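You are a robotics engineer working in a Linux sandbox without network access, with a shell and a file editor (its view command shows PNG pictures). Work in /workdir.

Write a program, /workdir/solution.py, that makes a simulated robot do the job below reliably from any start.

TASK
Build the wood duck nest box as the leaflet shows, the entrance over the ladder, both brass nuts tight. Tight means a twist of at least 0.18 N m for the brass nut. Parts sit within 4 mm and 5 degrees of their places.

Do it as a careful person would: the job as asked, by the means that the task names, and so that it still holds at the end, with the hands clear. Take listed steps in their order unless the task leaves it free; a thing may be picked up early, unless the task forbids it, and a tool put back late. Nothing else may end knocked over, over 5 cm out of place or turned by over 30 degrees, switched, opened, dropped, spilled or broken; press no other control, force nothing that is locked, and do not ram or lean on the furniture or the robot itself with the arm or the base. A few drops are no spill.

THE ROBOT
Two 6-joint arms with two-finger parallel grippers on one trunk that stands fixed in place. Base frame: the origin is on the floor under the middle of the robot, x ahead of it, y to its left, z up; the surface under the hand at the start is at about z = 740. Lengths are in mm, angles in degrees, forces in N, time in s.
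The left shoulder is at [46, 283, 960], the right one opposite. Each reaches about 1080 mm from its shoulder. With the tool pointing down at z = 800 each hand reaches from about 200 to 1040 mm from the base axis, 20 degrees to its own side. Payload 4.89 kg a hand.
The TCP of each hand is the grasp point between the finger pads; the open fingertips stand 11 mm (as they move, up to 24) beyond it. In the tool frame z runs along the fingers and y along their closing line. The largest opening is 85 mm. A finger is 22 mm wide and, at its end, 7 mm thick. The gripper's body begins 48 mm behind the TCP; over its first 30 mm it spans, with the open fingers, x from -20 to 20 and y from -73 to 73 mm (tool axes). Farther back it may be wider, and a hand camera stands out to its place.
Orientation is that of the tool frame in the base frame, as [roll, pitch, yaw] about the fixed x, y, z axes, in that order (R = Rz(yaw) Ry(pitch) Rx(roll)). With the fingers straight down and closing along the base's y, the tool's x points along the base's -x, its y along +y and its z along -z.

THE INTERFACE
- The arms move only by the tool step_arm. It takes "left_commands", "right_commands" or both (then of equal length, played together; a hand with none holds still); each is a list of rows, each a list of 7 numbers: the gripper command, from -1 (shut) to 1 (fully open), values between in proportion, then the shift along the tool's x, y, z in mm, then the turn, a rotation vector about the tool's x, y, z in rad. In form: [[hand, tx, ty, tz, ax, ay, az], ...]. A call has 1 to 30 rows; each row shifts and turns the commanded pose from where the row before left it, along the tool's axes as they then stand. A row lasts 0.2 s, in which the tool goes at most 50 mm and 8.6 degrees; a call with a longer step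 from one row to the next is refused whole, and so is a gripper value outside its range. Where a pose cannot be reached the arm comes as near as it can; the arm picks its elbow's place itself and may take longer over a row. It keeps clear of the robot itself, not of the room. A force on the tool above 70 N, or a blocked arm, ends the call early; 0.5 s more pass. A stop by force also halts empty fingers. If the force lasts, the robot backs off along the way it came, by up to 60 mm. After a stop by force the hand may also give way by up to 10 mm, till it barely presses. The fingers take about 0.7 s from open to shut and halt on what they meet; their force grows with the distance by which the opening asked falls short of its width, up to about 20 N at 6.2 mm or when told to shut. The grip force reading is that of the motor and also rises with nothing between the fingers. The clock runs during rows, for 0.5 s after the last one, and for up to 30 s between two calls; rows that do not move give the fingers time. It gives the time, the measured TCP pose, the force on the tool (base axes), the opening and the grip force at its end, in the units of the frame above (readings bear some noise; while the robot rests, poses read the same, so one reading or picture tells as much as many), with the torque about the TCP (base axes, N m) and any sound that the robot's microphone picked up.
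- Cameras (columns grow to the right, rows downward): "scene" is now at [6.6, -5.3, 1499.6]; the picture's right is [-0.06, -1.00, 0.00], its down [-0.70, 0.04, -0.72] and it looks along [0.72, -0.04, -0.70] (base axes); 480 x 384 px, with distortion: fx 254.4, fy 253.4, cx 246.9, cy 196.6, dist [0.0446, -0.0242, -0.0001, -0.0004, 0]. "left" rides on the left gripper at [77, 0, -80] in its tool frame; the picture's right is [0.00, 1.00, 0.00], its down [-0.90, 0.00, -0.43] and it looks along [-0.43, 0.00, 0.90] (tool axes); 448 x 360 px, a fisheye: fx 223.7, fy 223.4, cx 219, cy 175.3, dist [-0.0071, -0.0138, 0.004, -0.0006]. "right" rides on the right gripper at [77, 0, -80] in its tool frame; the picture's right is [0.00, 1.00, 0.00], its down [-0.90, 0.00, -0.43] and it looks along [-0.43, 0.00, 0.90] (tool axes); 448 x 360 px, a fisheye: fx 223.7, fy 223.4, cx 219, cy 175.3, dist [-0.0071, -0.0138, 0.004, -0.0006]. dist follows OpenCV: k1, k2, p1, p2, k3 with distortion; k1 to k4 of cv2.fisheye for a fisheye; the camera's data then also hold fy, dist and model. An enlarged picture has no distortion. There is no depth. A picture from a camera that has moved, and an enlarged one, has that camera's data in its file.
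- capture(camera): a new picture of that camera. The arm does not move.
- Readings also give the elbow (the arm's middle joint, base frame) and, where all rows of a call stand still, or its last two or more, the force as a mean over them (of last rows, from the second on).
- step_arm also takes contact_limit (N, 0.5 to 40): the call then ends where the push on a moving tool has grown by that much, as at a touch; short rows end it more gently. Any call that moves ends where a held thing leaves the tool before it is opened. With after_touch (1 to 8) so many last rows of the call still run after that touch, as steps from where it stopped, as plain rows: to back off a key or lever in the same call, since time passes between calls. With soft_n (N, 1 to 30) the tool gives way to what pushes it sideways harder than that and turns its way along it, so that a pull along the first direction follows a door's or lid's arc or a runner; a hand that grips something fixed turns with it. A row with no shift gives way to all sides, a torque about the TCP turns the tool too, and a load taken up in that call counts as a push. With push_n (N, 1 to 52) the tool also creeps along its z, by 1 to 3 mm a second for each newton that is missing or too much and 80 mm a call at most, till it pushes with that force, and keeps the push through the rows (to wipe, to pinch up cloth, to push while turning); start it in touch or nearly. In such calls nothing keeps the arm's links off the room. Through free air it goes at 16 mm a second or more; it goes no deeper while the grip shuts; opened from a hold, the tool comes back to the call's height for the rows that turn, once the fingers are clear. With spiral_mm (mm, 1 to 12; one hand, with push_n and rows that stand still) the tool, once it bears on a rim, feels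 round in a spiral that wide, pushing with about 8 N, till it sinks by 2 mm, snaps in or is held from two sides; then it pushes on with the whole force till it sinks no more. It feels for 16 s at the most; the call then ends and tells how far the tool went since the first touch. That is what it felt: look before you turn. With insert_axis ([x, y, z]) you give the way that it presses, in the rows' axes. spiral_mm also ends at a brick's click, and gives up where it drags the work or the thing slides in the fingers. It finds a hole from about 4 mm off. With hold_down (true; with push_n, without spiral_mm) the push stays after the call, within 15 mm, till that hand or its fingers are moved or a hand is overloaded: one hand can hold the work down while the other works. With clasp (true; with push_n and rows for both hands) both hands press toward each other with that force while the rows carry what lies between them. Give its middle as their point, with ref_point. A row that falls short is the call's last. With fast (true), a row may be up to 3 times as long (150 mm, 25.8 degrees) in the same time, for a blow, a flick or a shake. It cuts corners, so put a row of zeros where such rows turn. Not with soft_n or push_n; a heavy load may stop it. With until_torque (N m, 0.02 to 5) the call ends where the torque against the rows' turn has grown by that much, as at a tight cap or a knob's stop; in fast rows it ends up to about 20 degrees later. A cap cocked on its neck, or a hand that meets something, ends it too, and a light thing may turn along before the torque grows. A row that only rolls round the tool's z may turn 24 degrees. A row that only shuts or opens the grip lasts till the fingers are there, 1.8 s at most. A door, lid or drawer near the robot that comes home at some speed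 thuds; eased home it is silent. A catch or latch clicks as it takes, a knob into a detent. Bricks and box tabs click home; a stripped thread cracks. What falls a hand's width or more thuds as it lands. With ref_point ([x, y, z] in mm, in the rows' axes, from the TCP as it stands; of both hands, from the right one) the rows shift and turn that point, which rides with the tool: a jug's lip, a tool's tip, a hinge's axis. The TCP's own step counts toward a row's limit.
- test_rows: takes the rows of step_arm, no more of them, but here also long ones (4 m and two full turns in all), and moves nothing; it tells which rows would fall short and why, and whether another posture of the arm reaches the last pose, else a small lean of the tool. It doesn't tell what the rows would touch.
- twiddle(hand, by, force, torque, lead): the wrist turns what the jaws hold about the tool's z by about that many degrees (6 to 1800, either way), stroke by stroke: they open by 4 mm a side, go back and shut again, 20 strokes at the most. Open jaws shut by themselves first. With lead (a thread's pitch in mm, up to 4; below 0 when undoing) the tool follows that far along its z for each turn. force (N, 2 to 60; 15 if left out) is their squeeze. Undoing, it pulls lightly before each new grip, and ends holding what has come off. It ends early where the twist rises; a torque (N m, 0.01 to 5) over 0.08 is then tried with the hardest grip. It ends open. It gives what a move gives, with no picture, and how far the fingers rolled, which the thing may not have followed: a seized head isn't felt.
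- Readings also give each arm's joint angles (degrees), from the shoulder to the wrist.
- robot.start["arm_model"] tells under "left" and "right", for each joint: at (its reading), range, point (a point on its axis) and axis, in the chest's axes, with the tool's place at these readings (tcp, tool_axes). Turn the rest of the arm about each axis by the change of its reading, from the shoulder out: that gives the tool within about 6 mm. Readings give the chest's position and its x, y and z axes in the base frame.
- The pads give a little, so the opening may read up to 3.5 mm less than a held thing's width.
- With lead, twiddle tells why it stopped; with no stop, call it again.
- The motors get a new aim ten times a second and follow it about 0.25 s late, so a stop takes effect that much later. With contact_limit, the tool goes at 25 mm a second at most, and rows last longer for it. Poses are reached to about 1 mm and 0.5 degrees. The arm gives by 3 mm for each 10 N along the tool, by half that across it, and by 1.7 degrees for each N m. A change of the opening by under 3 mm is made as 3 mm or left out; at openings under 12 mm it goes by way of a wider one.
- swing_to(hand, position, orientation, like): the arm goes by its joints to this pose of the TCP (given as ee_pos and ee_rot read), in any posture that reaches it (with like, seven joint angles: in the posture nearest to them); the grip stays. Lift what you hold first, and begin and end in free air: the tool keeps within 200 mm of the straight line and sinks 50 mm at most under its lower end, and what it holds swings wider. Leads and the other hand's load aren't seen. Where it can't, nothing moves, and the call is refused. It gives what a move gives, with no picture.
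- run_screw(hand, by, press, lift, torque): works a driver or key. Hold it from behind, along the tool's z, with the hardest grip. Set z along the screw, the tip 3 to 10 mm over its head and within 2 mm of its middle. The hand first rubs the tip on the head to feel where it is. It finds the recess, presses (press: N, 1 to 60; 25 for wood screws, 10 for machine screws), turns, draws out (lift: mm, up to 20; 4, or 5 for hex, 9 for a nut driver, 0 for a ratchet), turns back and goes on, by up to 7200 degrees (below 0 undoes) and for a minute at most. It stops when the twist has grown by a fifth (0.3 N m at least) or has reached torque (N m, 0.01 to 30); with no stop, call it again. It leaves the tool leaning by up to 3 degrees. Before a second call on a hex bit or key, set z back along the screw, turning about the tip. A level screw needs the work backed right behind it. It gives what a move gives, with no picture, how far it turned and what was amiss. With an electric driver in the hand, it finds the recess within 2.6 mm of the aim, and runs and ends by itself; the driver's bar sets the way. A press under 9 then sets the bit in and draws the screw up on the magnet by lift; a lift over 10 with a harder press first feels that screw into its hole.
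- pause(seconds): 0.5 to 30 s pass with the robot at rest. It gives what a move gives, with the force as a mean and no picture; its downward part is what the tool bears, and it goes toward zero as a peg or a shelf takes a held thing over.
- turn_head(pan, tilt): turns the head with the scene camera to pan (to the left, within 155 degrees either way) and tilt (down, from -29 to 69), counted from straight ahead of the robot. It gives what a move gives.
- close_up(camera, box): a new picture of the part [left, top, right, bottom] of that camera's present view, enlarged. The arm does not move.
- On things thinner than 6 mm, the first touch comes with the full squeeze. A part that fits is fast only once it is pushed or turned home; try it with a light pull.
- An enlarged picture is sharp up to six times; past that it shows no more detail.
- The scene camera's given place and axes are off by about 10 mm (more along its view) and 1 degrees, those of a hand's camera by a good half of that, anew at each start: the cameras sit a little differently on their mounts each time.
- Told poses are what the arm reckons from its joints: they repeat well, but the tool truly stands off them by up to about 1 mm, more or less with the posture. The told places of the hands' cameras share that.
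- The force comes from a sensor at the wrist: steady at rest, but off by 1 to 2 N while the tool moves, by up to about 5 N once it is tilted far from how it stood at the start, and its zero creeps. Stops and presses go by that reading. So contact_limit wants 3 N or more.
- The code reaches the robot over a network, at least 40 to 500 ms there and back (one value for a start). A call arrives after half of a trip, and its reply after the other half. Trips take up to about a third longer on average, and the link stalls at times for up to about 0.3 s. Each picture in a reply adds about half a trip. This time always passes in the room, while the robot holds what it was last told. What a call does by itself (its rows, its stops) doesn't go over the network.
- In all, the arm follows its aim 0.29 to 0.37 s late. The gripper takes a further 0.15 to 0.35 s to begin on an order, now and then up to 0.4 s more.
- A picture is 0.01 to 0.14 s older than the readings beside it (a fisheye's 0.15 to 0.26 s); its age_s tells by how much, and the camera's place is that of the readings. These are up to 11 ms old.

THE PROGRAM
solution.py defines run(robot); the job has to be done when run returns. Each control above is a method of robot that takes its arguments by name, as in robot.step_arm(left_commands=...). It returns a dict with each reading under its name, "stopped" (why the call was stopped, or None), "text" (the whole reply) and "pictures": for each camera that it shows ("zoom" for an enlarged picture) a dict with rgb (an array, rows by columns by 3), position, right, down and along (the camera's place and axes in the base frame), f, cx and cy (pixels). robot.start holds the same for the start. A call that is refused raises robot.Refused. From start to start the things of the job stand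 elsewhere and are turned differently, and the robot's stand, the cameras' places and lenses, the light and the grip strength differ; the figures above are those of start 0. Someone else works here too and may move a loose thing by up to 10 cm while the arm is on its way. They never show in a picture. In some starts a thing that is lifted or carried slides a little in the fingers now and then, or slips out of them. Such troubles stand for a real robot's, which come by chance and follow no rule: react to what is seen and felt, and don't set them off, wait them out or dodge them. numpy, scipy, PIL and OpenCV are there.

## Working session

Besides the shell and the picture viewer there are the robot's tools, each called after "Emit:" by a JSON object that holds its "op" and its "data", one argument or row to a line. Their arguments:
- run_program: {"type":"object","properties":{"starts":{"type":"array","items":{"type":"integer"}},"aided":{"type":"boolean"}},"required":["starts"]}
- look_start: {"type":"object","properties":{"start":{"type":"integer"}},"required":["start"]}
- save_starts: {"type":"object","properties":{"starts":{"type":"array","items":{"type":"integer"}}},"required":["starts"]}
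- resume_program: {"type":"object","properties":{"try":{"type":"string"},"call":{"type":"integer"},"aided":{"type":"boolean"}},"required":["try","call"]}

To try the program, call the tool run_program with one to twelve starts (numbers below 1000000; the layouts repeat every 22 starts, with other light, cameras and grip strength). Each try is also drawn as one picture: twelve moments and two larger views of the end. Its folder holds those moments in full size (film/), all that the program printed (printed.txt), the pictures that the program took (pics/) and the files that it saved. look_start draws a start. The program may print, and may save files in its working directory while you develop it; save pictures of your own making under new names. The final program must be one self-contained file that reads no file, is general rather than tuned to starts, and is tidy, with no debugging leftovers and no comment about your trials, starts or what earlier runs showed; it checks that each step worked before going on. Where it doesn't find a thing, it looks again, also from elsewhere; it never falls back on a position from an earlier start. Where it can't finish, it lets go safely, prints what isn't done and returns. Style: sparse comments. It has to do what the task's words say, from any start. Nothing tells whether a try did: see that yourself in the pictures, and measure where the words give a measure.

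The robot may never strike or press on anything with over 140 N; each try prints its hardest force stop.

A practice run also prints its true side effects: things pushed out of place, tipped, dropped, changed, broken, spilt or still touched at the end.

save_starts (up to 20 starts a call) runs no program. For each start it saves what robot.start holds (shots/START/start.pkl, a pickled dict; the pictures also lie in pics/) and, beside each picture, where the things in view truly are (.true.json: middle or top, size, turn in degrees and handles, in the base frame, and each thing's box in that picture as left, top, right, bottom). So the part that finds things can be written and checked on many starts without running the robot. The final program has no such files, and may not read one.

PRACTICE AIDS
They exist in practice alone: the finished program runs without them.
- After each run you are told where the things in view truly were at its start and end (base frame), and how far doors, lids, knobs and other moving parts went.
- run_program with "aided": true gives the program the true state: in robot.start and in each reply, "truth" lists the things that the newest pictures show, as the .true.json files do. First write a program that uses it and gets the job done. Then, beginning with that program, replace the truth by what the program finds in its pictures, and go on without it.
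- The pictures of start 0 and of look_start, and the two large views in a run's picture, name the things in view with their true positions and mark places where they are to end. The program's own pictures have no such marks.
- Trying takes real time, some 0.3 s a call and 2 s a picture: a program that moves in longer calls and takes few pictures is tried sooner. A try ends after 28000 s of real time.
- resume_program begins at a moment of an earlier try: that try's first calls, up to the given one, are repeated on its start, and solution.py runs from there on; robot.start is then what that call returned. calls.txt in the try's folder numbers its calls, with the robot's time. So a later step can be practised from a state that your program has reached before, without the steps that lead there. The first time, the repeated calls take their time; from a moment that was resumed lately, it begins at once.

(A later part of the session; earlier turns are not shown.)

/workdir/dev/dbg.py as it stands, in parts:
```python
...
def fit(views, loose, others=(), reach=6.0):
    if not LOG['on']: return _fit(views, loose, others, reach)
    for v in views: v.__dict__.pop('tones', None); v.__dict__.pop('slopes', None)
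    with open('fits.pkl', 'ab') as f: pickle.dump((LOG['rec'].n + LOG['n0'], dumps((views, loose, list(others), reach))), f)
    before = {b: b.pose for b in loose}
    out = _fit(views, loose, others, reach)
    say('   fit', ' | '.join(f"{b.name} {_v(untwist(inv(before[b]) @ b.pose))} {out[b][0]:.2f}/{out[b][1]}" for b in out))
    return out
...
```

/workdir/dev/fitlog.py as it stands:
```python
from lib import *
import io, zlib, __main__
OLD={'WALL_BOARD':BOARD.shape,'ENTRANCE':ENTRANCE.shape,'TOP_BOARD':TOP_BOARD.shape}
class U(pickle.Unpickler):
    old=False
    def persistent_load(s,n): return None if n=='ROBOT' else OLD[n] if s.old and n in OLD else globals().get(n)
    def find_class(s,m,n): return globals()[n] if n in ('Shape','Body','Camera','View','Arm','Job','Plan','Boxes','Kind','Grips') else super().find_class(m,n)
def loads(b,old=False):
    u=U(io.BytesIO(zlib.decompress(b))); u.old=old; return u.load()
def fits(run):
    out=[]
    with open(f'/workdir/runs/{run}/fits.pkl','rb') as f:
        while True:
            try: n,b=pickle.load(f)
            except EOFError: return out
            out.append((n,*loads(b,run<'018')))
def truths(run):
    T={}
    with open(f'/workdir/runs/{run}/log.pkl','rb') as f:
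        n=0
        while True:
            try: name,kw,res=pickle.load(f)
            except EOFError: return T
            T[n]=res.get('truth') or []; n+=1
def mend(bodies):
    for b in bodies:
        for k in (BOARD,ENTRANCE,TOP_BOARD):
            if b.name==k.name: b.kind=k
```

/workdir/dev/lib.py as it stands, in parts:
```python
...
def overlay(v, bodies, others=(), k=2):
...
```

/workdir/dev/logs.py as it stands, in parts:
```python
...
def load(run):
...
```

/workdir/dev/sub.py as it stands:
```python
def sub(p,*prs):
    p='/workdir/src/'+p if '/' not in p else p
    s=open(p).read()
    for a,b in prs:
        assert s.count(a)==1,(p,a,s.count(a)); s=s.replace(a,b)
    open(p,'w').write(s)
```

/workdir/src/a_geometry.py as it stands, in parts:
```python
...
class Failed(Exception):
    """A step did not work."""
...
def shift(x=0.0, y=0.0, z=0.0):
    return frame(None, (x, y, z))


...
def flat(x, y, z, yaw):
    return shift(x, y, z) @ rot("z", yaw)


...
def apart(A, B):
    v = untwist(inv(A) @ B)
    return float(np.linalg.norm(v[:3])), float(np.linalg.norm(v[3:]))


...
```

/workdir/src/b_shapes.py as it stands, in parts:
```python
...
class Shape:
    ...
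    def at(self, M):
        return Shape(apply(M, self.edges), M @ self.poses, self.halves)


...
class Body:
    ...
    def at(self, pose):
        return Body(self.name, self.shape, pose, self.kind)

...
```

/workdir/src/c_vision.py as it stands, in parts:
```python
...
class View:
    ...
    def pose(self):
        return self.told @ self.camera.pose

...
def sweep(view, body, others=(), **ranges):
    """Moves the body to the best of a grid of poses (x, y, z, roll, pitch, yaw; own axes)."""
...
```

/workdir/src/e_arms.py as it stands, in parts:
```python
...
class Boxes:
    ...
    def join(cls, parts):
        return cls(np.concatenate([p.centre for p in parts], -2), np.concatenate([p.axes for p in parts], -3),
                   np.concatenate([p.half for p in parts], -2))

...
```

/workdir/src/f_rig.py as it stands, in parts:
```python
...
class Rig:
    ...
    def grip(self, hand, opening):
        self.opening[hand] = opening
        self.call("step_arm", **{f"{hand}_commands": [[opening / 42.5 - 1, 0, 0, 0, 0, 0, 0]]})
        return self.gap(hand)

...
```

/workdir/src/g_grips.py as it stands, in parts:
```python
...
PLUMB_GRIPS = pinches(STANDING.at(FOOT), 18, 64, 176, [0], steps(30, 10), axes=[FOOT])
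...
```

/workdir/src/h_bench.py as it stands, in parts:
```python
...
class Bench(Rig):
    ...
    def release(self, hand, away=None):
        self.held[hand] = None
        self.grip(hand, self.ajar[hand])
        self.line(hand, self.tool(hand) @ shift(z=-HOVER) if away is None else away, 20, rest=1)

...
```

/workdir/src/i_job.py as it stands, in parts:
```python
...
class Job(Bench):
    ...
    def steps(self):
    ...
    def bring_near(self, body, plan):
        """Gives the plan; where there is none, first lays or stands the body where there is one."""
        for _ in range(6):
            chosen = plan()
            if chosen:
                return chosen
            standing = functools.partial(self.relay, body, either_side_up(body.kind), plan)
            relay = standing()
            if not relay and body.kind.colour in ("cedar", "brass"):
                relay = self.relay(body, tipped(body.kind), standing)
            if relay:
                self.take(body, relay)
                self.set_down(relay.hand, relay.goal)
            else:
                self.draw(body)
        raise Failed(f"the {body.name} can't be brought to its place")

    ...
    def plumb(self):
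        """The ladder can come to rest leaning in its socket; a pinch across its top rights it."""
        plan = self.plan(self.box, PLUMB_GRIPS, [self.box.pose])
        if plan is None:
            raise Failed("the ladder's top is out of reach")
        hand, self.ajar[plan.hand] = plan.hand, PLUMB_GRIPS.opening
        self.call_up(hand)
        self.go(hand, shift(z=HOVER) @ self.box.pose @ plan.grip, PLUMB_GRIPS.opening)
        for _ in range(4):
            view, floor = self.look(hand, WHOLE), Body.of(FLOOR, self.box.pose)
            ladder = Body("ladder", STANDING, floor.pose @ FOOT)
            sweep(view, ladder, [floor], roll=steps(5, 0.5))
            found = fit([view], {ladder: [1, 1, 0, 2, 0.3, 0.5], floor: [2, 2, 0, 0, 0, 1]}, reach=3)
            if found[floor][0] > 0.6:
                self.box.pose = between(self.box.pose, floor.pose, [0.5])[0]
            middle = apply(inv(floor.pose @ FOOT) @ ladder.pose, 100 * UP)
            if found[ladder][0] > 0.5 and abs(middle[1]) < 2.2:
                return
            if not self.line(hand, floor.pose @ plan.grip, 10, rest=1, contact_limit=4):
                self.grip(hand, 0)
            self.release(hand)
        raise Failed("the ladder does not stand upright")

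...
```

```bash
cd /workdir/dev; cat > y1.py <<'E'
DEBUG=True
from fitlog import *
run=sys.argv[1]
F=fits(run); T=truths(run)
print([type(x) for x in F[-1]])
ims=[]
for f in F:
    if f[0]>=147:
        print(f[0],[ (type(x), len(x) if hasattr(x,'__len__') else '') for x in f[1:]])
for n in (147,149,154,164):
    for t in T.get(n,[]):
        if 'ladder' in t['name'] or 'floor' in t['name']: print(n,t)
E
python y1.py 024_start82; cat dbg.py | head -80
```

```text
[<class 'int'>, <class 'list'>, <class 'dict'>, <class 'list'>, <class 'int'>]
147 [(<class 'list'>, 1), (<class 'dict'>, 1), (<class 'list'>, 22), (<class 'int'>, '')]
149 [(<class 'list'>, 1), (<class 'dict'>, 2), (<class 'list'>, 0), (<class 'int'>, '')]
154 [(<class 'list'>, 1), (<class 'dict'>, 2), (<class 'list'>, 0), (<class 'int'>, '')]
159 [(<class 'list'>, 1), (<class 'dict'>, 2), (<class 'list'>, 0), (<class 'int'>, '')]
164 [(<class 'list'>, 1), (<class 'dict'>, 2), (<class 'list'>, 0), (<class 'int'>, '')]
147 {'name': 'nest box floor', 'centre': [680.0, 113.0, 777.0], 'size': [250.0, 250.0, 74.0], 'yaw': 180.0, 'tilt': 0, 'foot_top_z': [740.0, 814.0]}
147 {'name': 'duckling ladder', 'centre': [681.0, 193.0, 859.0], 'size': [50.0, 18.0, 200.0], 'yaw': 0.0, 'tilt': 4, 'foot_top_z': [759.0, 959.0]}
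149 {'name': 'nest box floor', 'centre': [680.0, 113.0, 777.0], 'size': [250.0, 250.0, 74.0], 'yaw': 180.0, 'tilt': 0, 'foot_top_z': [740.0, 814.0]}
149 {'name': 'duckling ladder', 'centre': [681.0, 193.0, 859.0], 'size': [50.0, 18.0, 200.0], 'yaw': 0.0, 'tilt': 4, 'foot_top_z': [759.0, 959.0]}
154 {'name': 'nest box floor', 'centre': [680.0, 113.0, 777.0], 'size': [250.0, 250.0, 74.0], 'yaw': 180.0, 'tilt': 0, 'foot_top_z': [740.0, 814.0]}
154 {'name': 'duckling ladder', 'centre': [681.0, 193.0, 859.0], 'size': [50.0, 18.0, 200.0], 'yaw': 0.0, 'tilt': 3, 'foot_top_z': [759.0, 959.0]}
164 {'name': 'nest box floor', 'centre': [680.0, 113.0, 777.0], 'size': [250.0, 250.0, 74.0], 'yaw': 180.0, 'tilt': 0, 'foot_top_z': [740.0, 814.0]}
164 {'name': 'duckling ladder', 'centre': [681.0, 192.0, 859.0], 'size': [50.0, 18.0, 200.0], 'yaw': 0.0, 'tilt': 2, 'foot_top_z': [759.0, 959.0]}


# ================= development only
import pickle, io, base64, zlib, traceback, time as _time
class _P(pickle.Pickler):
    def persistent_id(self, o):
        if isinstance(o, Recorder): return 'ROBOT'
        return _NAMES.get(id(o))
class _U(pickle.Unpickler):
    def persistent_load(self, n): return None if n == 'ROBOT' else globals()[n]
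def dumps(o):
    global _NAMES
    _NAMES = {id(v): k for k, v in globals().items() if isinstance(v, (Shape, Kind, Grips)) or isinstance(v, type) and v in (Shape, Body, Camera, View, Arm, Job, Plan, Boxes)}
    f = io.BytesIO(); _P(f).dump(o); return zlib.compress(f.getvalue(), 1)
def loads(b): return _U(io.BytesIO(zlib.decompress(b))).load()
LOG = {'on': False, 'rec': None, 'n0': 0}
def _v(a, n=1): return '[' + ' '.join(f'{x:.{n}f}' for x in a) + ']'
def say(*a): print(f"{LOG['rec'].n + LOG['n0']:4d}", *a, flush=True)
_fit = fit
def fit(views, loose, others=(), reach=6.0):
    if not LOG['on']: return _fit(views, loose, others, reach)
    for v in views: v.__dict__.pop('tones', None); v.__dict__.pop('slopes', None)
    with open('fits.pkl', 'ab') as f: pickle.dump((LOG['rec'].n + LOG['n0'], dumps((views, loose, list(others), reach))), f)
    before = {b: b.pose for b in loose}
    out = _fit(views, loose, others, reach)
    say('   fit', ' | '.join(f"{b.name} {_v(untwist(inv(before[b]) @ b.pose))} {out[b][0]:.2f}/{out[b][1]}" for b in out))
    return out
def _wrap(name, after):
    old = getattr(Job, name)
    def new(self, *a, **k):
        r = old(self, *a, **k); after(self, r, *a, **k); return r
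    setattr(Job, name, new)
def _call(self, r, name, **k):
    hand = k.get('hand') or ('left' if 'left_commands' in k else 'right')
    opts = {a: b for a, b in k.items() if 'commands' not in a and a not in ('insert_axis', 'hand')}
    heard = [l for l in self.state['text'].split('\n') if 'heard' in l or 'sound' in l]
    if heard: say('   SOUND', heard)
    if r or name != 'step_arm' or 'push_n' in k:
        say('  ', name, hand, opts, _v(self.state[hand + '_ee_pos']), 'F', _v(self.force(hand)), 'gap', self.gap(hand), '->', 'CONTACT' if r and 'as much as was asked' in r else r, '|', self.state.get('fingers rolled', ''))
_wrap('call', _call)
def _gname(g): return next(k for k, v in globals().items() if v is g)
_wrap('take', lambda s, r, b, p: say('  took', b.name, _gname(p.grips), p.hand, 'at', _v(b.pose[:3, 3]), f'{yaw_of(b.pose):.0f}', _v(b.pose[:3, 2], 2), 'grip', _v(p.grip[:3, 3]), _v(p.grip[:3, 2], 2), 'off', _v(untwist(inv(p.grip) @ s.held[p.hand][1])), 'gap', s.gap(p.hand)))
_wrap('seat', lambda s, r, h, goal, *a, **k: say('  seat', r, _v(untwist(inv(goal) @ s.held[h][0].pose)), 'box', _v(s.box.pose[:3, 3]), f'{yaw_of(s.box.pose):.1f}'))
_wrap('set_down', lambda s, r, h, goal: say('  set down at', _v(goal[:3, 3]), f'{yaw_of(goal):.0f}', _v(goal[:3, 2], 2)))
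_wrap('install', lambda s, r, b, *a, **k: say('  installed', b.name, _v(untwist(r))))
_seek = seek
def seek(views, body, others, area, spot, closely=False):
    for v in views: v.__dict__.pop('tones', None); v.__dict__.pop('slopes', None)
    open(f"seek{LOG['rec'].n + LOG['n0']}.bin", 'wb').write(dumps((views, body, others, area, spot)))
    on, LOG['on'] = LOG['on'], False
    ok = _seek(views, body, others, area, spot, closely)
    LOG['on'] = on
    mid = apply(body.pose, body.shape.edges.reshape(-1, 3).mean(0))
    say('  SEEK', body.name, ok, 'spot', _v(spot, 0), 'middle', _v(mid), f'{yaw_of(body.pose):.0f}', 'x', _v(body.pose[:3, 0], 2), 'z', _v(body.pose[:3, 2], 2))
    return ok
def run(robot):
    robot = LOG['rec'] = Recorder(robot); first = 0
    if CHECKPOINT:
        first, LOG['n0'], job = loads(base64.b64decode(CHECKPOINT)); job.robot = robot; job.state = robot.start
        for b in job.nuts.values(): b.shape = NUT.shape
    else:
        job = Job(robot)
    try:
        for k, (name, step) in enumerate(job.steps()):
            if k < first: continue
            LOG['on'] = k > 0
            job.state = {a: b for a, b in job.state.items() if a != 'pictures'}
            open(f'check{k}.bin', 'wb').write(dumps((k, robot.n + LOG['n0'], job)))
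            say(f"== {k} {name}  t={job.state['clock']:.0f} real={_time.time() % 100000:.0f}")
            if k >= LAST: return
            LOG['k'] = k
            step()
            if k == 0: say(' | '.join(f"{b.name} {_v(b.pose[:2, 3], 0)} {yaw_of(b.pose):.0f}" for b in job.things if 'board' not in b.name), _v(job.area, 0))
        end = 'ALL DONE'
    except Failed as e:
        end = f'FAILED {e}'
    except Exception:
        end = traceback.format_exc()
    LOG['k'] = 99
    job.clear_hands()
```

```bash
cd /workdir/dev; cat > y1.py <<'E'
DEBUG=True
from fitlog import *
run=sys.argv[1]
with open(f'/workdir/runs/{run}/log.pkl','rb') as f:
    n=0
    while True:
        try: name,kw,res=pickle.load(f)
        except EOFError: break
        if int(sys.argv[2])<=n<=int(sys.argv[3]):
            h='left' if 'left_commands' in kw or kw.get('hand')=='left' or kw.get('camera')=='left' else 'right'
            rows=kw.get(h+'_commands')
            print(n,name,h,len(rows) if rows is not None else '', rows[-1][0] if rows is not None else '',{k:v for k,v in kw.items() if 'commands' not in k},res.get(h+'_ee_pos'),res.get(h+'_ee_rot'),res.get(h+'_wrist_force'),res.get(h+'_finger_gap'),res.get('stopped'))
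            for t in res.get('truth') or []:
                if any(w in t['name'] for w in sys.argv[4:]): print('      ',t['name'],t['centre'],t['yaw'],t['tilt'])
        n+=1
E
python y1.py 024_start82 133 170 ladder; cat ../src/f_rig.py
```

```text
133 step_arm left 5 -1.0 {'contact_limit': 6} [884.4, 109.1, 895.3] [179.9, 49.5, -174.7] [-0.2, -2.1, 1.4] 49.9 stopped in row 3 (left hand): the force on the tool changed by as much as was asked; the commanded pose now lies on the row's line, as far along as the tool got
       duckling ladder [904.0, 111.0, 884.0] 95.0 4
134 step_arm left 4 -1.0 {'push_n': 8, 'insert_axis': [0.7604059656000308, -0.0011335001009279769, 0.6494470591644907], 'spiral_mm': 4} [883.0, 110.9, 871.0] [179.5, 49.3, -175.7] [-0.8, -1.7, 1.8] 49.9 stopped in row 4 (left hand): it sank and bears again, or is held from two sides; the commanded pose is now the measured one
       duckling ladder [903.0, 113.0, 859.0] 95.0 4
135 step_arm left 1 0.5529411764705883 {} [883.0, 110.9, 870.9] [179.5, 49.3, -175.7] [-0.7, -2.0, 0.7] 66.4 None
       duckling ladder [903.0, 113.0, 859.0] 95.0 4
136 step_arm left 5 0.5529411764705883 {} [841.5, 107.1, 906.4] [179.5, 49.3, -175.7] [-0.9, -2.3, -0.1] 66.4 None
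       duckling ladder [903.0, 113.0, 859.0] 95.0 4
137 close_up left   {'camera': 'left', 'box': [94, 10, 344, 260]} None None None None None
       duckling ladder [903.0, 113.0, 859.0] 95.0 4
138 step_arm left 16 -0.19999999999999996 {} [969.4, 214.4, 862.8] [179.7, 14.9, -175.4] [-1.3, 0.0, 0.3] 34.5 None
       duckling ladder [903.0, 113.0, 859.0] 95.0 4
139 close_up left   {'camera': 'left', 'box': [13, 55, 263, 305]} None None None None None
       duckling ladder [903.0, 113.0, 859.0] 95.0 4
140 step_arm left 3 -0.19999999999999996 {} [970.3, 215.5, 840.8] [-179.8, 15.0, -175.2] [-1.1, -1.0, -0.3] 34.5 None
       duckling ladder [903.0, 113.0, 859.0] 95.0 4
141 step_arm left 6 -0.19999999999999996 {'contact_limit': 6} [969.6, 215.6, 807.1] [-179.8, 15.0, -175.2] [-0.8, -0.6, 0.2] 34.5 None
       duckling ladder [903.0, 113.0, 859.0] 95.0 4
142 step_arm left 1 -1.0 {} [969.5, 215.9, 807.1] [179.6, 14.9, -175.3] [-1.5, 0.3, 1.0] 14.8 None
       duckling ladder [903.0, 113.0, 859.0] 95.0 3
143 step_arm left 30 -1.0 {} [825.2, 160.1, 807.1] [179.2, 15.4, 94.9] [0.2, 0.8, -1.5] 15.1 None
       duckling ladder [722.0, 225.0, 859.0] 5.0 4
144 step_arm left 6 -1.0 {} [777.9, 118.8, 807.0] [179.4, 15.3, 89.7] [0.4, 0.8, -1.7] 14.8 None
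       duckling ladder [681.0, 193.0, 859.0] 0.0 4
145 step_arm left 1 -0.19999999999999996 {} [777.8, 118.8, 807.0] [179.4, 15.3, 89.7] [-1.3, -0.2, -1.5] 33.6 None
       duckling ladder [681.0, 193.0, 859.0] 0.0 4
146 step_arm left 5 -0.19999999999999996 {} [777.3, 133.2, 859.5] [179.3, 15.3, 89.7] [-0.6, -0.4, -1.7] 33.6 None
       duckling ladder [681.0, 193.0, 859.0] 0.0 4
147 close_up left   {'camera': 'left', 'box': [14, 55, 264, 305]} None None None None None
       duckling ladder [681.0, 193.0, 859.0] 0.0 4
148 step_arm left 15 0.5058823529411764 {} [681.1, 187.5, 1015.0] [179.6, 0.1, -179.8] [-1.0, -0.3, -0.4] 63.5 None
       duckling ladder [681.0, 193.0, 859.0] 0.0 4
149 close_up left   {'camera': 'left', 'box': [94, 10, 344, 260]} None None None None None
       duckling ladder [681.0, 193.0, 859.0] 0.0 4
150 step_arm left 8 0.5058823529411764 {'contact_limit': 4} [680.6, 187.5, 959.4] [-179.9, 0.0, 179.6] [-1.1, -0.5, -0.4] 63.5 None
       duckling ladder [681.0, 193.0, 859.0] 0.0 4
151 step_arm left 1 -1.0 {} [680.6, 187.5, 959.5] [-179.9, 0.0, 179.6] [-1.0, -0.8, 0.0] 18.0 None
       duckling ladder [681.0, 188.0, 859.0] 0.0 0
152 step_arm left 1 0.5058823529411764 {} [680.6, 187.5, 959.5] [-179.9, 0.0, 179.6] [-1.2, -0.6, -0.5] 64.4 None
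       duckling ladder [681.0, 193.0, 859.0] 0.0 3
153 step_arm left 5 0.5058823529411764 {} [680.2, 187.5, 1014.5] [-179.9, 0.0, 179.6] [-1.2, 0.3, -1.2] 64.4 None
       duckling ladder [681.0, 193.0, 859.0] 0.0 3
154 close_up left   {'camera': 'left', 'box': [94, 10, 344, 260]} None None None None None
       duckling ladder [681.0, 193.0, 859.0] 0.0 3
155 step_arm left 8 0.5058823529411764 {'contact_limit': 4} [681.3, 187.5, 960.0] [-179.9, 0.0, 179.6] [-0.9, 0.5, 0.3] 64.4 None
       duckling ladder [681.0, 193.0, 859.0] 0.0 3
156 step_arm left 1 -1.0 {} [681.3, 187.5, 960.1] [-179.8, 0.0, 179.6] [-0.6, 0.3, 0.4] 18.0 None
       duckling ladder [681.0, 188.0, 859.0] 0.0 0
157 step_arm left 1 0.5058823529411764 {} [681.3, 187.5, 960.1] [-179.8, 0.0, 179.6] [-0.8, 0.5, 0.5] 64.4 None
       duckling ladder [681.0, 192.0, 859.0] 0.0 3
158 step_arm left 5 0.5058823529411764 {} [681.3, 187.7, 1014.6] [-179.8, 0.0, 179.6] [-0.6, -0.8, -0.9] 64.4 None
       duckling ladder [681.0, 192.0, 859.0] 0.0 3
159 close_up left   {'camera': 'left', 'box': [94, 10, 344, 260]} None None None None None
       duckling ladder [681.0, 192.0, 859.0] 0.0 3
160 step_arm left 8 0.5058823529411764 {'contact_limit': 4} [681.6, 187.6, 959.1] [-179.8, -0.1, -179.9] [-1.4, -0.1, 0.3] 64.4 None
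       duckling ladder [681.0, 192.0, 859.0] 0.0 3
161 step_arm left 1 -1.0 {} [681.5, 187.5, 959.3] [-179.8, 0.0, -179.9] [-1.0, -0.2, 0.0] 18.0 None
       duckling ladder [681.0, 188.0, 859.0] 0.0 0
162 step_arm left 1 0.5058823529411764 {} [681.5, 187.5, 959.3] [-179.8, 0.0, -179.9] [-1.3, 0.0, 0.3] 64.1 None
       duckling ladder [681.0, 192.0, 859.0] 0.0 2
163 step_arm left 5 0.5058823529411764 {} [681.3, 187.5, 1014.1] [-179.8, 0.0, -179.9] [-0.8, 0.4, -0.6] 64.1 None
       duckling ladder [681.0, 192.0, 859.0] 0.0 2
164 close_up left   {'camera': 'left', 'box': [94, 10, 344, 260]} None None None None None
       duckling ladder [681.0, 192.0, 859.0] 0.0 2
165 step_arm left 8 0.5058823529411764 {'contact_limit': 4} [681.4, 187.5, 959.8] [179.7, -0.1, 179.6] [-1.2, 0.2, -0.2] 64.1 None
       duckling ladder [681.0, 192.0, 859.0] 0.0 2
166 step_arm left 1 -1.0 {} [681.4, 187.5, 959.9] [179.7, -0.1, 179.6] [-0.9, 0.2, -0.2] 18.0 None
       duckling ladder [681.0, 188.0, 859.0] 0.0 0
167 step_arm left 1 0.5058823529411764 {} [681.4, 187.5, 959.9] [179.7, -0.1, 179.6] [-0.9, 0.0, -0.3] 63.5 None
       duckling ladder [681.0, 188.0, 859.0] 0.0 0
168 step_arm left 5 0.5058823529411764 {} [681.2, 187.5, 1014.4] [179.7, -0.1, 179.6] [-0.6, -0.4, -0.9] 63.5 None
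       duckling ladder [681.0, 188.0, 859.0] 0.0 0
169 step_arm left 14 0.5058823529411764 {} [479.8, 619.0, 1128.9] [-180.0, 0.1, -179.9] [-1.0, -0.2, 0.0] 63.5 None
       duckling ladder [681.0, 188.0, 859.0] 0.0 0


# ---------------------------------------------------------------- moving and looking

LATE = 4  # rows from a slip till it is felt
WIDE, WHOLE = [99, 5, 339, 215], [94, 10, 344, 260]


class Lost(Failed):
    """The part is no longer in the hand."""


class Rig:
    """The robot, with what is known of the things around it and in its hands."""

    def __init__(self, robot):
        self.robot, self.start, self.state = robot, robot.start, robot.start
        self.arms = {h: Arm(h, robot.start) for h in HANDS}
        self.cameras = {name: Camera(name) for name in HANDS + ("scene",)}
        self.opening = dict.fromkeys(HANDS, 85.0)
        self.held = dict.fromkeys(HANDS)
        self.table = Body("table", solid(600, 900, -60, 0), shift(1100, 0, TABLE))
        self.things, self.shunned = [], []

    def call(self, name, **arguments):
        try:
            self.state = getattr(self.robot, name)(**arguments)
        except self.robot.Refused as why:
            raise Failed(f"{name} was refused: {why}") from why
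        for hand in HANDS:
            if self.held[hand]:
                body, grip = self.held[hand]
                body.pose = self.tool(hand) @ inv(grip)
        return self.state["stopped"]

    def tool(self, hand):
        turn = Rotation.from_euler("xyz", self.state[f"{hand}_ee_rot"], degrees=True)
        return frame(turn.as_matrix(), self.state[f"{hand}_ee_pos"])

    def gap(self, hand):
        return self.state.get(f"{hand}_finger_gap")

    def force(self, hand):
        return np.array(self.state.get(f"{hand}_mean force", self.state[f"{hand}_wrist_force"]))

    # -- planning

    def bulk(self, hand, poses, gap, load=None):
        arm = self.arms[hand]
        parts = [arm.links(arm.joints(poses)[0]), Boxes.of(HAND_BODY + fingers_shape(gap), poses)]
        return Boxes.join(parts + ([Boxes.of(load[0].shape, poses @ inv(load[1]))] if load else []))

    def obstacles(self, without=(), other_than=None):
        """The table and the things on it; with other_than, also the other arm."""
        parts = [Boxes.of(b.shape, b.pose) for b in [self.table] + self.things if b not in without]
        if other_than:
            hand = HANDS[other_than == "left"]
            parts.append(self.bulk(hand, self.tool(hand), self.gap(hand)))
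        return Boxes.join(parts)

    def clearance(self, hand, poses, gap, obstacles, load=None):
        chunks = np.array_split(poses, len(poses) // 250 + 1)
        return np.concatenate([self.bulk(hand, c, gap, load).distance(obstacles) for c in chunks if len(c)] or [[]])

    def route(self, hand, start, goal, gap, load, obstacles):
        """A fine path of tool poses that keeps clear of the obstacles, or None."""
        arm = self.arms[hand]
        ends, room = arm.joints(np.array([start, goal]))
        if room[1] < 0:
            return None
        stations = np.array([
            shift(*(unit((arm.base - M[:3, 3]) * (1, 1, 0)) * pull + (0, side, up))) @ M
            for M in arm.tool(np.linspace(*ends, 3)) for up in (0, 50, 120, 220, 330, 450)
            for pull in (-50, 0, 90, 200, 330) for side in (0, 130 * arm.mirror[1])]
            + [M @ shift(z=-back) for M in (start, goal) for back in (50, 100, 180)])
        q, room = arm.joints(stations)
        q = np.r_[ends, q[room > 3]]
        poses = arm.tool(q)
        free = self.clearance(hand, poses, gap, obstacles, load)
        if free[1] < 0:
            return None
        keep = np.r_[True, True, free[2:] > 22]
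        q, tcp = q[keep], poses[keep, :3, 3]
        cost = np.maximum(np.linalg.norm(tcp[:, None] - tcp, axis=2) / 45, np.abs(q[:, None] - q).max(2) / 8) + 1.0
        if load:
            cost += np.maximum(tcp[:2, 0].min() - tcp[:, 0], 0) / 15
        legs = {}
        for _ in range(1200):
            nodes = shortest(cost, 0, 1)
            if nodes is None:
                break
            for i, j in zip(nodes, nodes[1:]):
                if (i, j) not in legs:
                    path = arm.tool(np.linspace(q[i], q[j], int(cost[i, j] * 3)))
                    away = np.linalg.norm(path[:, None, :3, 3] - tcp[:2], axis=2)
                    needed = np.minimum((free[:2] - 1.5 + 0.15 * np.maximum(away - 45, 0)).min(1), 20)
                    if (self.clearance(hand, path, gap, obstacles, load) < needed).any():
                        cost[i, j] = np.inf
                        cost[:, [i, j]] += 0.15
                        break
                    legs[i, j] = path
            else:
                return [legs[leg] for leg in zip(nodes, nodes[1:])]
        return None

    # -- moving

    def play(self, hand, poses, opening=None, rest=0, **options):
        """Sends the tool through the poses, one a row; gives the reason if it was stopped."""
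        if opening is not None:
            self.opening[hand] = opening
        moves = np.r_[strides(np.r_[[self.tool(hand)], poses]), np.zeros((rest, 6))]
        rows = [[self.opening[hand] / 42.5 - 1, *map(float, move)] for move in moves]
        for k in range(0, len(rows), 30):
            stopped = self.call("step_arm", **{f"{hand}_commands": rows[k:k + 30]}, **options)
            if self.held[hand] and (self.gap(hand) < 1.5 or "left the tool" in str(stopped)):
                row = np.linalg.norm(np.array(poses)[:, :3, 3] - self.tool(hand)[:3, 3], axis=1).argmin()
                raise self.slip(hand, poses[max(row - LATE, 0)])
            if stopped:
                return stopped
        return None

    def slip(self, hand, where):
        """What has become of the part that gave way in the fingers; it may still hang by a thinner end."""
        body, grip = self.held[hand]
        if self.grip(hand, 0) > 2.5:
            self.held[hand] = body, inv(shift(z=-35) @ body.pose) @ self.tool(hand)
            return Failed(f"the {body.name} slid down in the {hand} hand")
        self.held[hand], body.pose = None, where @ inv(grip)
        return Lost(f"the {body.name} slipped out of the {hand} hand")

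    def straight(self, start, goal, step=30.0):
        return paced(between(start, goal, 1), step, step / 5.5)

    def line(self, hand, goal, step=30.0, **options):
        return self.play(hand, self.straight(self.tool(hand), goal, step), **options)

    def go(self, hand, goal, opening=None, by=(), rest=1):
        """Moves straight through the poses in by, then round all obstacles to the goal."""
        start, poses = self.tool(hand), []
        for pose in by:
            poses.append(self.straight(start, pose))
            start = pose
        load = self.held[hand]
        obstacles = self.obstacles([load[0]] if load else [], hand)
        legs = self.route(hand, start, goal, opening or self.gap(hand), load, obstacles)
        if legs is None:
            self.shunned.append(goal)
            raise Failed(f"no clear way for the {hand} arm")
        poses += [paced(leg) for leg in legs]
        stopped = self.play(hand, np.concatenate(poses), opening, rest)
        if stopped:
            self.shunned.append(goal)
            raise Failed(f"the {hand} arm was stopped on its way: {stopped}")

    def grip(self, hand, opening):
        self.opening[hand] = opening
        self.call("step_arm", **{f"{hand}_commands": [[opening / 42.5 - 1, 0, 0, 0, 0, 0, 0]]})
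        return self.gap(hand)

    # -- looking

    def look(self, name, box=None):
        """A picture from that camera, or of a part of its view."""
        reply = self.robot.capture(camera=name) if box is None else self.robot.close_up(camera=name, box=box)
        return View(reply["pictures"]["zoom" if box else name], self.cameras[name], self.gap(name))

    def look_at(self, name, points):
        view = self.expected(name)
        size, uv = np.array(view.rgb.shape[1::-1]), view.project(points)
        low, high = np.clip([uv.min(0) - 6, uv.max(0) + 6], 0, size)
        half = np.clip((high - low) / 2, 30, 125)
        middle = np.clip((low + high) / 2, half, size - half)
        return self.look(name, [int(v) for v in np.r_[middle - half, middle + half]])

    def expected(self, name, tool=None):
        """The geometry of that camera's whole view, now or with the tool at that pose."""
        view = View(self.start["pictures"][name], self.cameras[name], self.gap(name))
        if name in HANDS:
            view.own[0].pose = self.tool(name) if tool is None else tool
            view.told = view.own[0].pose @ CAMERA
        return view
```

```bash
cd /workdir/dev; python - <<'E'
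from sub import sub
sub('i_job.py',('''        for _ in range(4):
            view, floor =''','''        for _ in range(6):
            view, floor ='''),('''                self.grip(hand, 0)
            self.release(hand)
        raise Failed("the ladder does not''','''                self.grip(hand, 0)
                self.grip(hand, PLUMB_GRIPS.width + 4)
            self.release(hand)
        raise Failed("the ladder does not'''))
E
grep -v PADDING ../runs/024_start89/printed.txt | cut -c1-220 | sed -n 1,60p
```

```text
   0 == 0 finding the parts  t=0 real=63511
  22 rack [740 334] -0 | rack [740 -335] -0 | floor [902 44] 92 | roof half [965 365] 93 | roof half [1066 -316] 12 | batten [802 -552] 17 | ladder [671 -10] -89 | nut [913 -168] 0 | nut [743 -128] 0 | leaflet [1086 181]
  22 == 1 the ladder  t=42 real=63576
  25    fit nut [-0.6 -0.4 0.0 -0.0 -0.0 0.0] 1.00/141
  28   took nut NUT_GRIPS left at [742.8 -128.2 740.0] 0 [-0.00 0.00 1.00] grip [-0.8 3.0 27.4] [0.04 -0.17 -0.98] off [-0.2 0.0 -0.8 0.2 0.2 -0.0] gap 27.3
  31    step_arm left {'contact_limit': 4} [649.1 554.4 768.1] F [0.7 -0.1 0.8] gap 27.3 -> CONTACT | 
  34    fit nut [-0.3 -0.0 0.0 -0.0 -0.0 0.0] 0.99/141
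  34   set down at [650.1 551.5 740.0] 0 [0.00 0.00 1.00]
  37    fit nut [0.1 0.3 0.0 0.0 -0.0 0.0] 0.97/141
  39    step_arm right {'contact_limit': 6} [912.8 -168.2 793.6] F [-0.9 -0.7 1.7] gap 42.5 -> CONTACT | 
the right hand missed the nut: trying again
  47   SEEK nut True spot [913 -168 760] middle [912.2 -167.9 746.1] -0 x [1.00 -0.00 0.00] z [-0.00 -0.00 1.00]
  54   SEEK nut True spot [912 -168 747] middle [912.7 -167.7 746.1] -2 x [1.00 -0.04 -0.00] z [0.00 0.00 1.00]
  56    fit nut [-0.4 0.2 0.0 -0.0 -0.0 0.0] 0.94/139
  59   took nut NUT_GRIPS right at [912.3 -167.5 740.0] -2 [0.00 0.00 1.00] grip [-1.2 4.5 27.9] [0.07 -0.25 -0.97] off [-0.2 -0.0 0.5 0.2 -0.2 0.0] gap 27.6
  61   LETTING GO (test) of nut row 13 of 39 [826.0 -450.4 898.7] -77
  62    SOUND ['heard: thud']
test drop: trying again
  70   SEEK nut True spot [826 -450 760] middle [908.9 -453.7 746.1] -0 x [1.00 -0.00 0.00] z [-0.00 0.00 1.00]
  76   SEEK nut True spot [909 -454 747] middle [909.1 -453.6 749.6] -76 x [0.24 -0.97 0.01] z [0.03 -0.00 -1.00]
  78    fit ladder [-0.9 -0.0 0.0 0.0 -0.0 -0.2] 0.77/506
  81   took ladder LADDER_GRIPS right at [670.8 -9.2 740.0] -89 [0.00 0.00 1.00] grip [9.7 0.0 25.8] [-0.64 0.00 -0.77] off [-0.3 0.0 0.4 -0.1 0.2 0.1] gap 49.9
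  83    fit ladder [-0.4 0.1 -2.4 0.6 3.9 -0.6] 0.53/384
  83    fit ladder [-1.9 -0.4 1.2 -0.0 3.5 0.1] 0.75/400
  83    fit floor [-0.8 -0.2 -0.0 -0.0 0.0 0.5] 0.15/351
  83    fit floor [-0.6 1.7 -0.0 -0.0 0.0 0.2] 0.37/257
  85   seat True [0.0 -0.5 -1.5 -0.3 -0.5 -0.1] box [901.8 44.2 740.0] 92.0
  88    fit ladder [-1.5 -0.5 -0.5 -0.0 0.1 -0.1] 0.39/399
the ladder is not seen in its place: trying again
  94   SEEK ladder False spot [838 41 803] middle [828.7 40.7 873.4] -156 x [-0.01 -0.00 1.00] z [-1.00 -0.03 -0.01]
 101   SEEK ladder False spot [838 41 803] middle [828.7 40.7 873.4] -156 x [-0.01 -0.00 1.00] z [-1.00 -0.03 -0.01]
 107   SEEK ladder False spot [718 169 760] middle [828.7 40.7 873.4] -156 x [-0.01 -0.00 1.00] z [-1.00 -0.03 -0.01]
 113   SEEK ladder False spot [998 169 778] middle [828.7 40.7 873.4] -156 x [-0.01 -0.00 1.00] z [-1.00 -0.03 -0.01]
 120   SEEK ladder False spot [718 -167 760] middle [828.7 40.7 873.4] -156 x [-0.01 -0.00 1.00] z [-1.00 -0.03 -0.01]
 127   SEEK ladder False spot [998 -167 760] middle [828.7 40.7 873.4] -156 x [-0.01 -0.00 1.00] z [-1.00 -0.03 -0.01]
 134   SEEK ladder False spot [718 505 760] middle [828.7 40.7 873.4] -156 x [-0.01 -0.00 1.00] z [-1.00 -0.03 -0.01]
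 141   SEEK ladder False spot [998 505 771] middle [828.7 40.7 873.4] -156 x [-0.01 -0.00 1.00] z [-1.00 -0.03 -0.01]
 148   SEEK ladder False spot [718 -503 760] middle [828.7 40.7 873.4] -156 x [-0.01 -0.00 1.00] z [-1.00 -0.03 -0.01]
 157   SEEK ladder False spot [998 -503 760] middle [828.7 40.7 873.4] -156 x [-0.01 -0.00 1.00] z [-1.00 -0.03 -0.01]
 158 FAILED the ladder was not found
```

```bash
cd /workdir/dev; python y1.py 024_start89 0 90 floor | grep -B1 "nest box floor" | grep -v "^--" | cut -c1-150 | awk '/nest box floor/{if($0!=last){print prev; print}; last=$0; next}{prev=$0}'; cat > y2.py <<'E'
DEBUG=True
from fitlog import *
run=sys.argv[1]; ns=[int(a) for a in sys.argv[2:]]
ims=[]
for n,views,loose,others,reach in fits(run):
    if n in ns:
        r=fit(views,loose,others,reach); print(n,{b.name:r[b] for b in r})
        im=overlay(views[0],[b for b in loose if isinstance(b,Body)],others,1); ims.append(cv2.resize(im,(448,448)))
ims+=[ims[0]*0]*(-len(ims)%3)
cv2.imwrite('v/a.png',np.vstack([np.hstack(ims[i:i+3]) for i in range(0,len(ims),3)]))
E
python y2.py 024_start89 83 88
```

```text
0 start right   {} [625.0, -461.9, 990.1] [180.0, 0.0, 179.9] [0.0, 0.0, 0.0] 85.2 None
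       nest box floor [902.0, 45.0, 777.0] -88.0 0
24 step_arm left 26 -0.0117647058823529 {} [740.7, -124.4, 822.4] [179.8, 10.0, 104.9] [0.3, 0.1, 0.1] 42.5 None
       nest box floor [932.0, -19.0, 777.0] -88.0 0
84 step_arm right 11 -1.0 {} [807.2, 41.7, 895.9] [-179.5, 65.2, -177.2] [-2.5, -0.1, 0.9] 49.9 None
       nest box floor [933.0, -19.0, 777.0] -88.0 0
85 step_arm right 5 -1.0 {'contact_limit': 6} [808.2, 40.9, 858.1] [179.6, 65.8, -178.6] [1.1, -1.1, -1.6] 49.9 None
       nest box floor [934.0, -19.0, 777.0] -88.0 0
83 {'ladder': (0.5338541666666666, 384)}
83 {'ladder': (0.7525, 400)}
83 {'floor': (0.15384615384615385, 351)}
83 {'floor': (0.3657587548638132, 257)}
88 {'ladder': (0.38847117794486213, 399)}
```

View /workdir/dev/v/a.png

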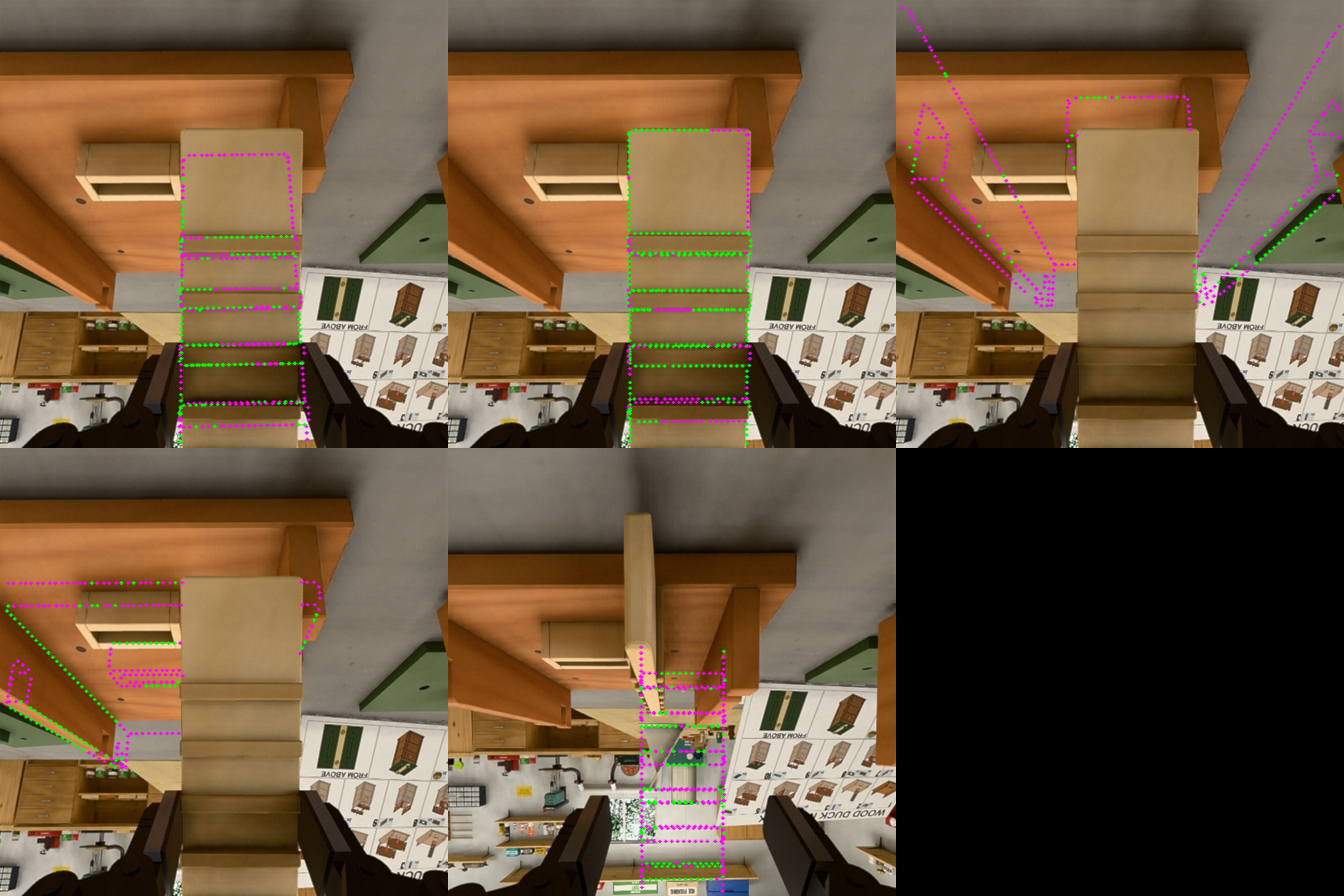

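```bash
cd /workdir/dev; cat > y3.py <<'E'
import pickle,glob,numpy as np,re
for d in sorted(glob.glob('/workdir/runs/*_start*')):
    try: f=open(d+'/log.pkl','rb')
    except: continue
    last={}; n=0; out=[]; has=False
    while True:
        try: name,kw,res=pickle.load(f)
        except Exception: break
        T=res.get('truth') or []
        has|=bool(T)
        for t in T:
            c=np.array(t['centre']); nm=t['name']
            if sum(u['name']==nm for u in T)>1: continue
            if nm in last:
                d0=c-last[nm][0]
                if np.hypot(*d0[:2])>15 and abs(d0[2])<1.5 and t['tilt']==last[nm][2]:
                    tcp=[np.array(res.get(h+'_ee_pos',[0,0,0])) for h in ('left','right')]
                    gaps=[res.get(h+'_grasp_force',0) for h in ('left','right')]
                    if max(gaps)<5 and 'push_n' not in kw and name=='step_arm' and c[2]<800: out.append(f"{n}(t{res.get('clock',0):.0f}):{nm} {d0[:2]} dyaw {t['yaw']-last[nm][1]:.0f}")
            last[nm]=(c,t['yaw'],t['tilt'])
        n+=1
    if has: print(d.split('/')[-1],n,out[:3])
E
python y3.py 2>&1 | cut -c1-200 | grep -v "\[\]$"; python y3.py | wc -l
```

```text
019_start66 405 ['48(t130):nest box floor [68.  0.] dyaw 0']
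024_start89 159 ['24(t59):nest box floor [ 30. -64.] dyaw 0']
78
```

```bash
cd /workdir/dev; cat > y4.py <<'E'
DEBUG=True
from fitlog import *
rng=np.random.default_rng(0)
SP=[2,2,0,0,0,0.7]
def old(view,box,others):
    shown=box.at(box.pose)
    sweep(view,shown,others,x=steps(104,4),y=steps(104,4),yaw=steps(4,2))
    share,count=fit([view],{shown:SP},others,reach=4)[shown]
    return shown,share,count
def new(view,box,others):
    best=None
    for x,y in itertools.product((-70,0,70),repeat=2):
        shown=box.at(box.pose@shift(x,y))
        sweep(view,shown,others,x=steps(36,3),y=steps(36,3),yaw=steps(3,3))
        share,count=fit([view],{shown:SP},others,reach=4)[shown]
        if best is None or (share-0.45)*count>(best[1]-0.45)*best[2]: best=shown,share,count
    return best
for run in sys.argv[1:]:
  k=0
  for n,views,loose,others,reach in fits(run):
    b=list(loose)[0]
    if len(loose)==1 and b.name=='floor' and list(loose[b])==SP:
        k+=1
        if k not in (1,2,5,10,15,17,19): continue
        s0,c0=fit(views,loose,others,reach)[b]; true=b.pose
        a=rng.uniform(0,6.28); r=rng.uniform(30,100)
        if run=='024_start89':
            if k>1: break
            true=flat(932,-19.5,740,92); r=0
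        box=b.at(shift(r*np.cos(a),r*np.sin(a))@b.pose)
        out=[]
        for m in (old,new):
            t=time.time(); s,sh,c=m(views[0],box,others); out.append(f'{m.__name__} d={apart(s.pose,true)[0]:5.1f} {sh:.2f}/{c} {time.time()-t:.1f}s')
        print(run,n,k,f'{s0:.2f}/{c0} r={r:.0f}',' | '.join(out),flush=True)
E
python y4.py 024_start89 024_start82 024_start83 024_start85 024_start88 024_start90 024_start91 024_start92 024_start93 024_start94 024_start84
```

```text
024_start89 83 1 0.15/351 r=0 old d= 49.4 0.35/271 0.3s | new d=  0.7 0.82/375 0.7s
024_start82 131 1 0.89/493 r=94 old d=  0.0 0.90/488 0.3s | new d=  0.0 0.90/486 0.7s
024_start83 87 1 0.76/343 r=81 old d=  0.1 0.76/340 0.2s | new d=  0.0 0.74/337 0.6s
024_start83 121 2 0.81/484 r=95 old d= 11.7 0.33/503 0.4s | new d=  0.1 0.80/491 1.0s
024_start83 159 5 0.76/634 r=30 old d=  0.1 0.77/628 0.4s | new d=  0.0 0.76/632 1.3s
024_start83 251 10 0.85/558 r=32 old d= 27.5 0.48/594 0.5s | new d= 17.1 0.52/586 1.3s
024_start83 329 15 0.76/666 r=42 old d= 15.0 0.55/753 0.4s | new d=  0.0 0.77/666 1.8s
024_start83 379 17 0.82/79 r=68 old d= 52.4 0.22/258 0.4s | new d= 16.2 0.40/129 1.5s
024_start83 479 19 0.78/429 r=60 old d=  0.1 0.79/434 0.5s | new d=  0.0 0.79/435 1.9s
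024_start85 168 1 0.82/569 r=39 old d=  0.1 0.85/577 0.3s | new d=  0.1 0.85/576 0.8s
024_start85 200 2 0.79/492 r=75 old d=  0.4 0.78/489 0.3s | new d=  0.3 0.78/477 0.9s
024_start85 255 5 0.70/557 r=57 old d=  0.1 0.70/555 0.4s | new d=  0.0 0.71/559 1.2s
024_start85 317 10 0.65/442 r=99 old d=  0.3 0.69/449 0.4s | new d=  0.7 0.65/475 1.3s
024_start85 381 15 0.64/805 r=76 old d=  0.5 0.60/782 0.5s | new d=  1.1 0.65/817 2.2s
024_start85 406 17 0.81/21 r=57 old d=132.3 0.20/118 0.5s | new d= 15.5 0.48/100 3.3s
024_start85 456 19 0.67/466 r=81 old d=  0.0 0.67/467 0.9s | new d=  0.3 0.66/467 2.5s
024_start88 74 1 0.80/588 r=52 old d=  0.2 0.79/585 0.3s | new d=  0.2 0.79/587 0.8s
024_start88 98 2 0.77/458 r=92 old d= 45.0 0.54/420 0.4s | new d=  0.2 0.78/456 1.2s
024_start88 136 5 0.68/496 r=55 old d=  6.3 0.51/523 0.5s | new d=  0.3 0.65/490 1.1s
024_start88 198 10 0.78/365 r=53 old d= 16.1 0.34/599 0.6s | new d= 12.0 0.58/438 1.7s
024_start88 307 15 0.72/688 r=54 old d=  1.1 0.68/695 0.4s | new d=  0.1 0.72/684 2.3s
024_start88 340 17 0.77/39 r=92 old d=143.4 0.15/65 0.4s | new d=  2.4 0.67/43 1.8s
024_start88 365 19 0.76/416 r=74 old d=  0.0 0.76/416 0.5s | new d=  0.0 0.75/419 1.8s
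024_start90 55 1 0.80/585 r=88 old d=  0.2 0.87/588 0.3s | new d=  0.0 0.81/585 0.7s
024_start90 79 2 0.81/524 r=47 old d=  0.1 0.83/515 0.3s | new d=  0.1 0.82/516 0.9s
024_start90 117 5 0.75/609 r=34 old d=  0.0 0.75/605 0.4s | new d=  0.0 0.75/605 1.3s
024_start90 210 10 0.79/755 r=41 old d=  0.0 0.79/751 0.4s | new d=  0.2 0.79/750 1.5s
024_start90 332 15 0.75/616 r=86 old d= 30.8 0.35/705 0.4s | new d=  8.5 0.52/605 1.6s
024_start90 367 17 0.86/28 r=34 old d=118.9 0.13/174 0.3s | new d=  4.0 0.80/74 1.8s
024_start90 391 19 0.79/430 r=44 old d=  0.0 0.80/429 0.5s | new d=  0.0 0.80/429 2.1s
024_start91 55 1 0.75/575 r=71 old d=  0.1 0.74/575 0.3s | new d=  0.9 0.78/573 0.8s
024_start91 81 2 0.78/498 r=77 old d=  0.2 0.78/508 0.5s | new d=  0.0 0.76/496 1.1s
024_start91 132 5 0.77/530 r=96 old d=  0.0 0.77/531 0.4s | new d=  1.0 0.78/512 1.2s
024_start91 180 10 0.68/615 r=37 old d=  0.1 0.68/601 0.4s | new d=  1.1 0.63/638 1.6s
024_start91 272 15 0.70/476 r=95 old d=162.7 0.20/728 0.5s | new d=  1.4 0.70/473 1.8s
024_start91 312 17 0.69/678 r=97 old d= 32.0 0.28/919 0.5s | new d=  1.3 0.72/651 1.7s
024_start91 347 19 0.88/25 r=60 old d=141.2 0.22/138 0.3s | new d=  4.4 0.92/73 1.9s
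024_start92 79 1 0.82/582 r=100 old d=  0.0 0.80/587 0.4s | new d=  0.0 0.80/582 0.7s
024_start92 103 2 0.81/447 r=62 old d=  0.1 0.78/457 0.3s | new d=  0.4 0.77/448 0.9s
024_start93 148 1 0.82/504 r=65 old d=  6.0 0.58/481 0.3s | new d=  0.1 0.80/512 0.7s
024_start93 174 2 0.80/493 r=85 old d= 15.1 0.45/543 0.4s | new d=  0.2 0.80/496 1.1s
024_start93 212 5 0.71/628 r=81 old d=  0.0 0.70/630 0.4s | new d=  0.0 0.69/634 1.1s
024_start94 77 1 0.79/579 r=95 old d=  0.1 0.79/586 0.3s | new d=  0.6 0.80/578 0.8s
024_start94 102 2 0.83/500 r=81 old d= 70.5 0.34/535 0.3s | new d=  0.1 0.83/511 0.9s
024_start94 140 5 0.66/628 r=98 old d=  0.1 0.67/630 0.4s | new d=  0.1 0.67/633 1.5s
024_start94 195 10 0.54/537 r=90 old d=  1.2 0.58/558 0.5s | new d=  0.3 0.55/559 1.3s
024_start94 246 15 0.69/527 r=97 old d=  0.1 0.70/528 0.4s | new d=  4.0 0.73/510 1.2s
024_start94 279 17 0.50/727 r=98 old d= 37.7 0.38/873 0.4s | new d=  4.3 0.60/653 1.2s
024_start94 292 19 0.60/729 r=88 old d=  0.6 0.60/730 0.4s | new d=  1.3 0.59/720 1.5s
024_start84 65 1 0.77/530 r=46 old d=  0.1 0.74/530 0.3s | new d=  0.0 0.77/527 0.8s
024_start84 106 2 0.78/468 r=95 old d=  0.6 0.67/466 0.4s | new d=  0.1 0.76/471 0.8s
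024_start84 143 5 0.69/586 r=68 old d=  0.0 0.70/586 0.3s | new d=  0.0 0.71/586 1.0s
```

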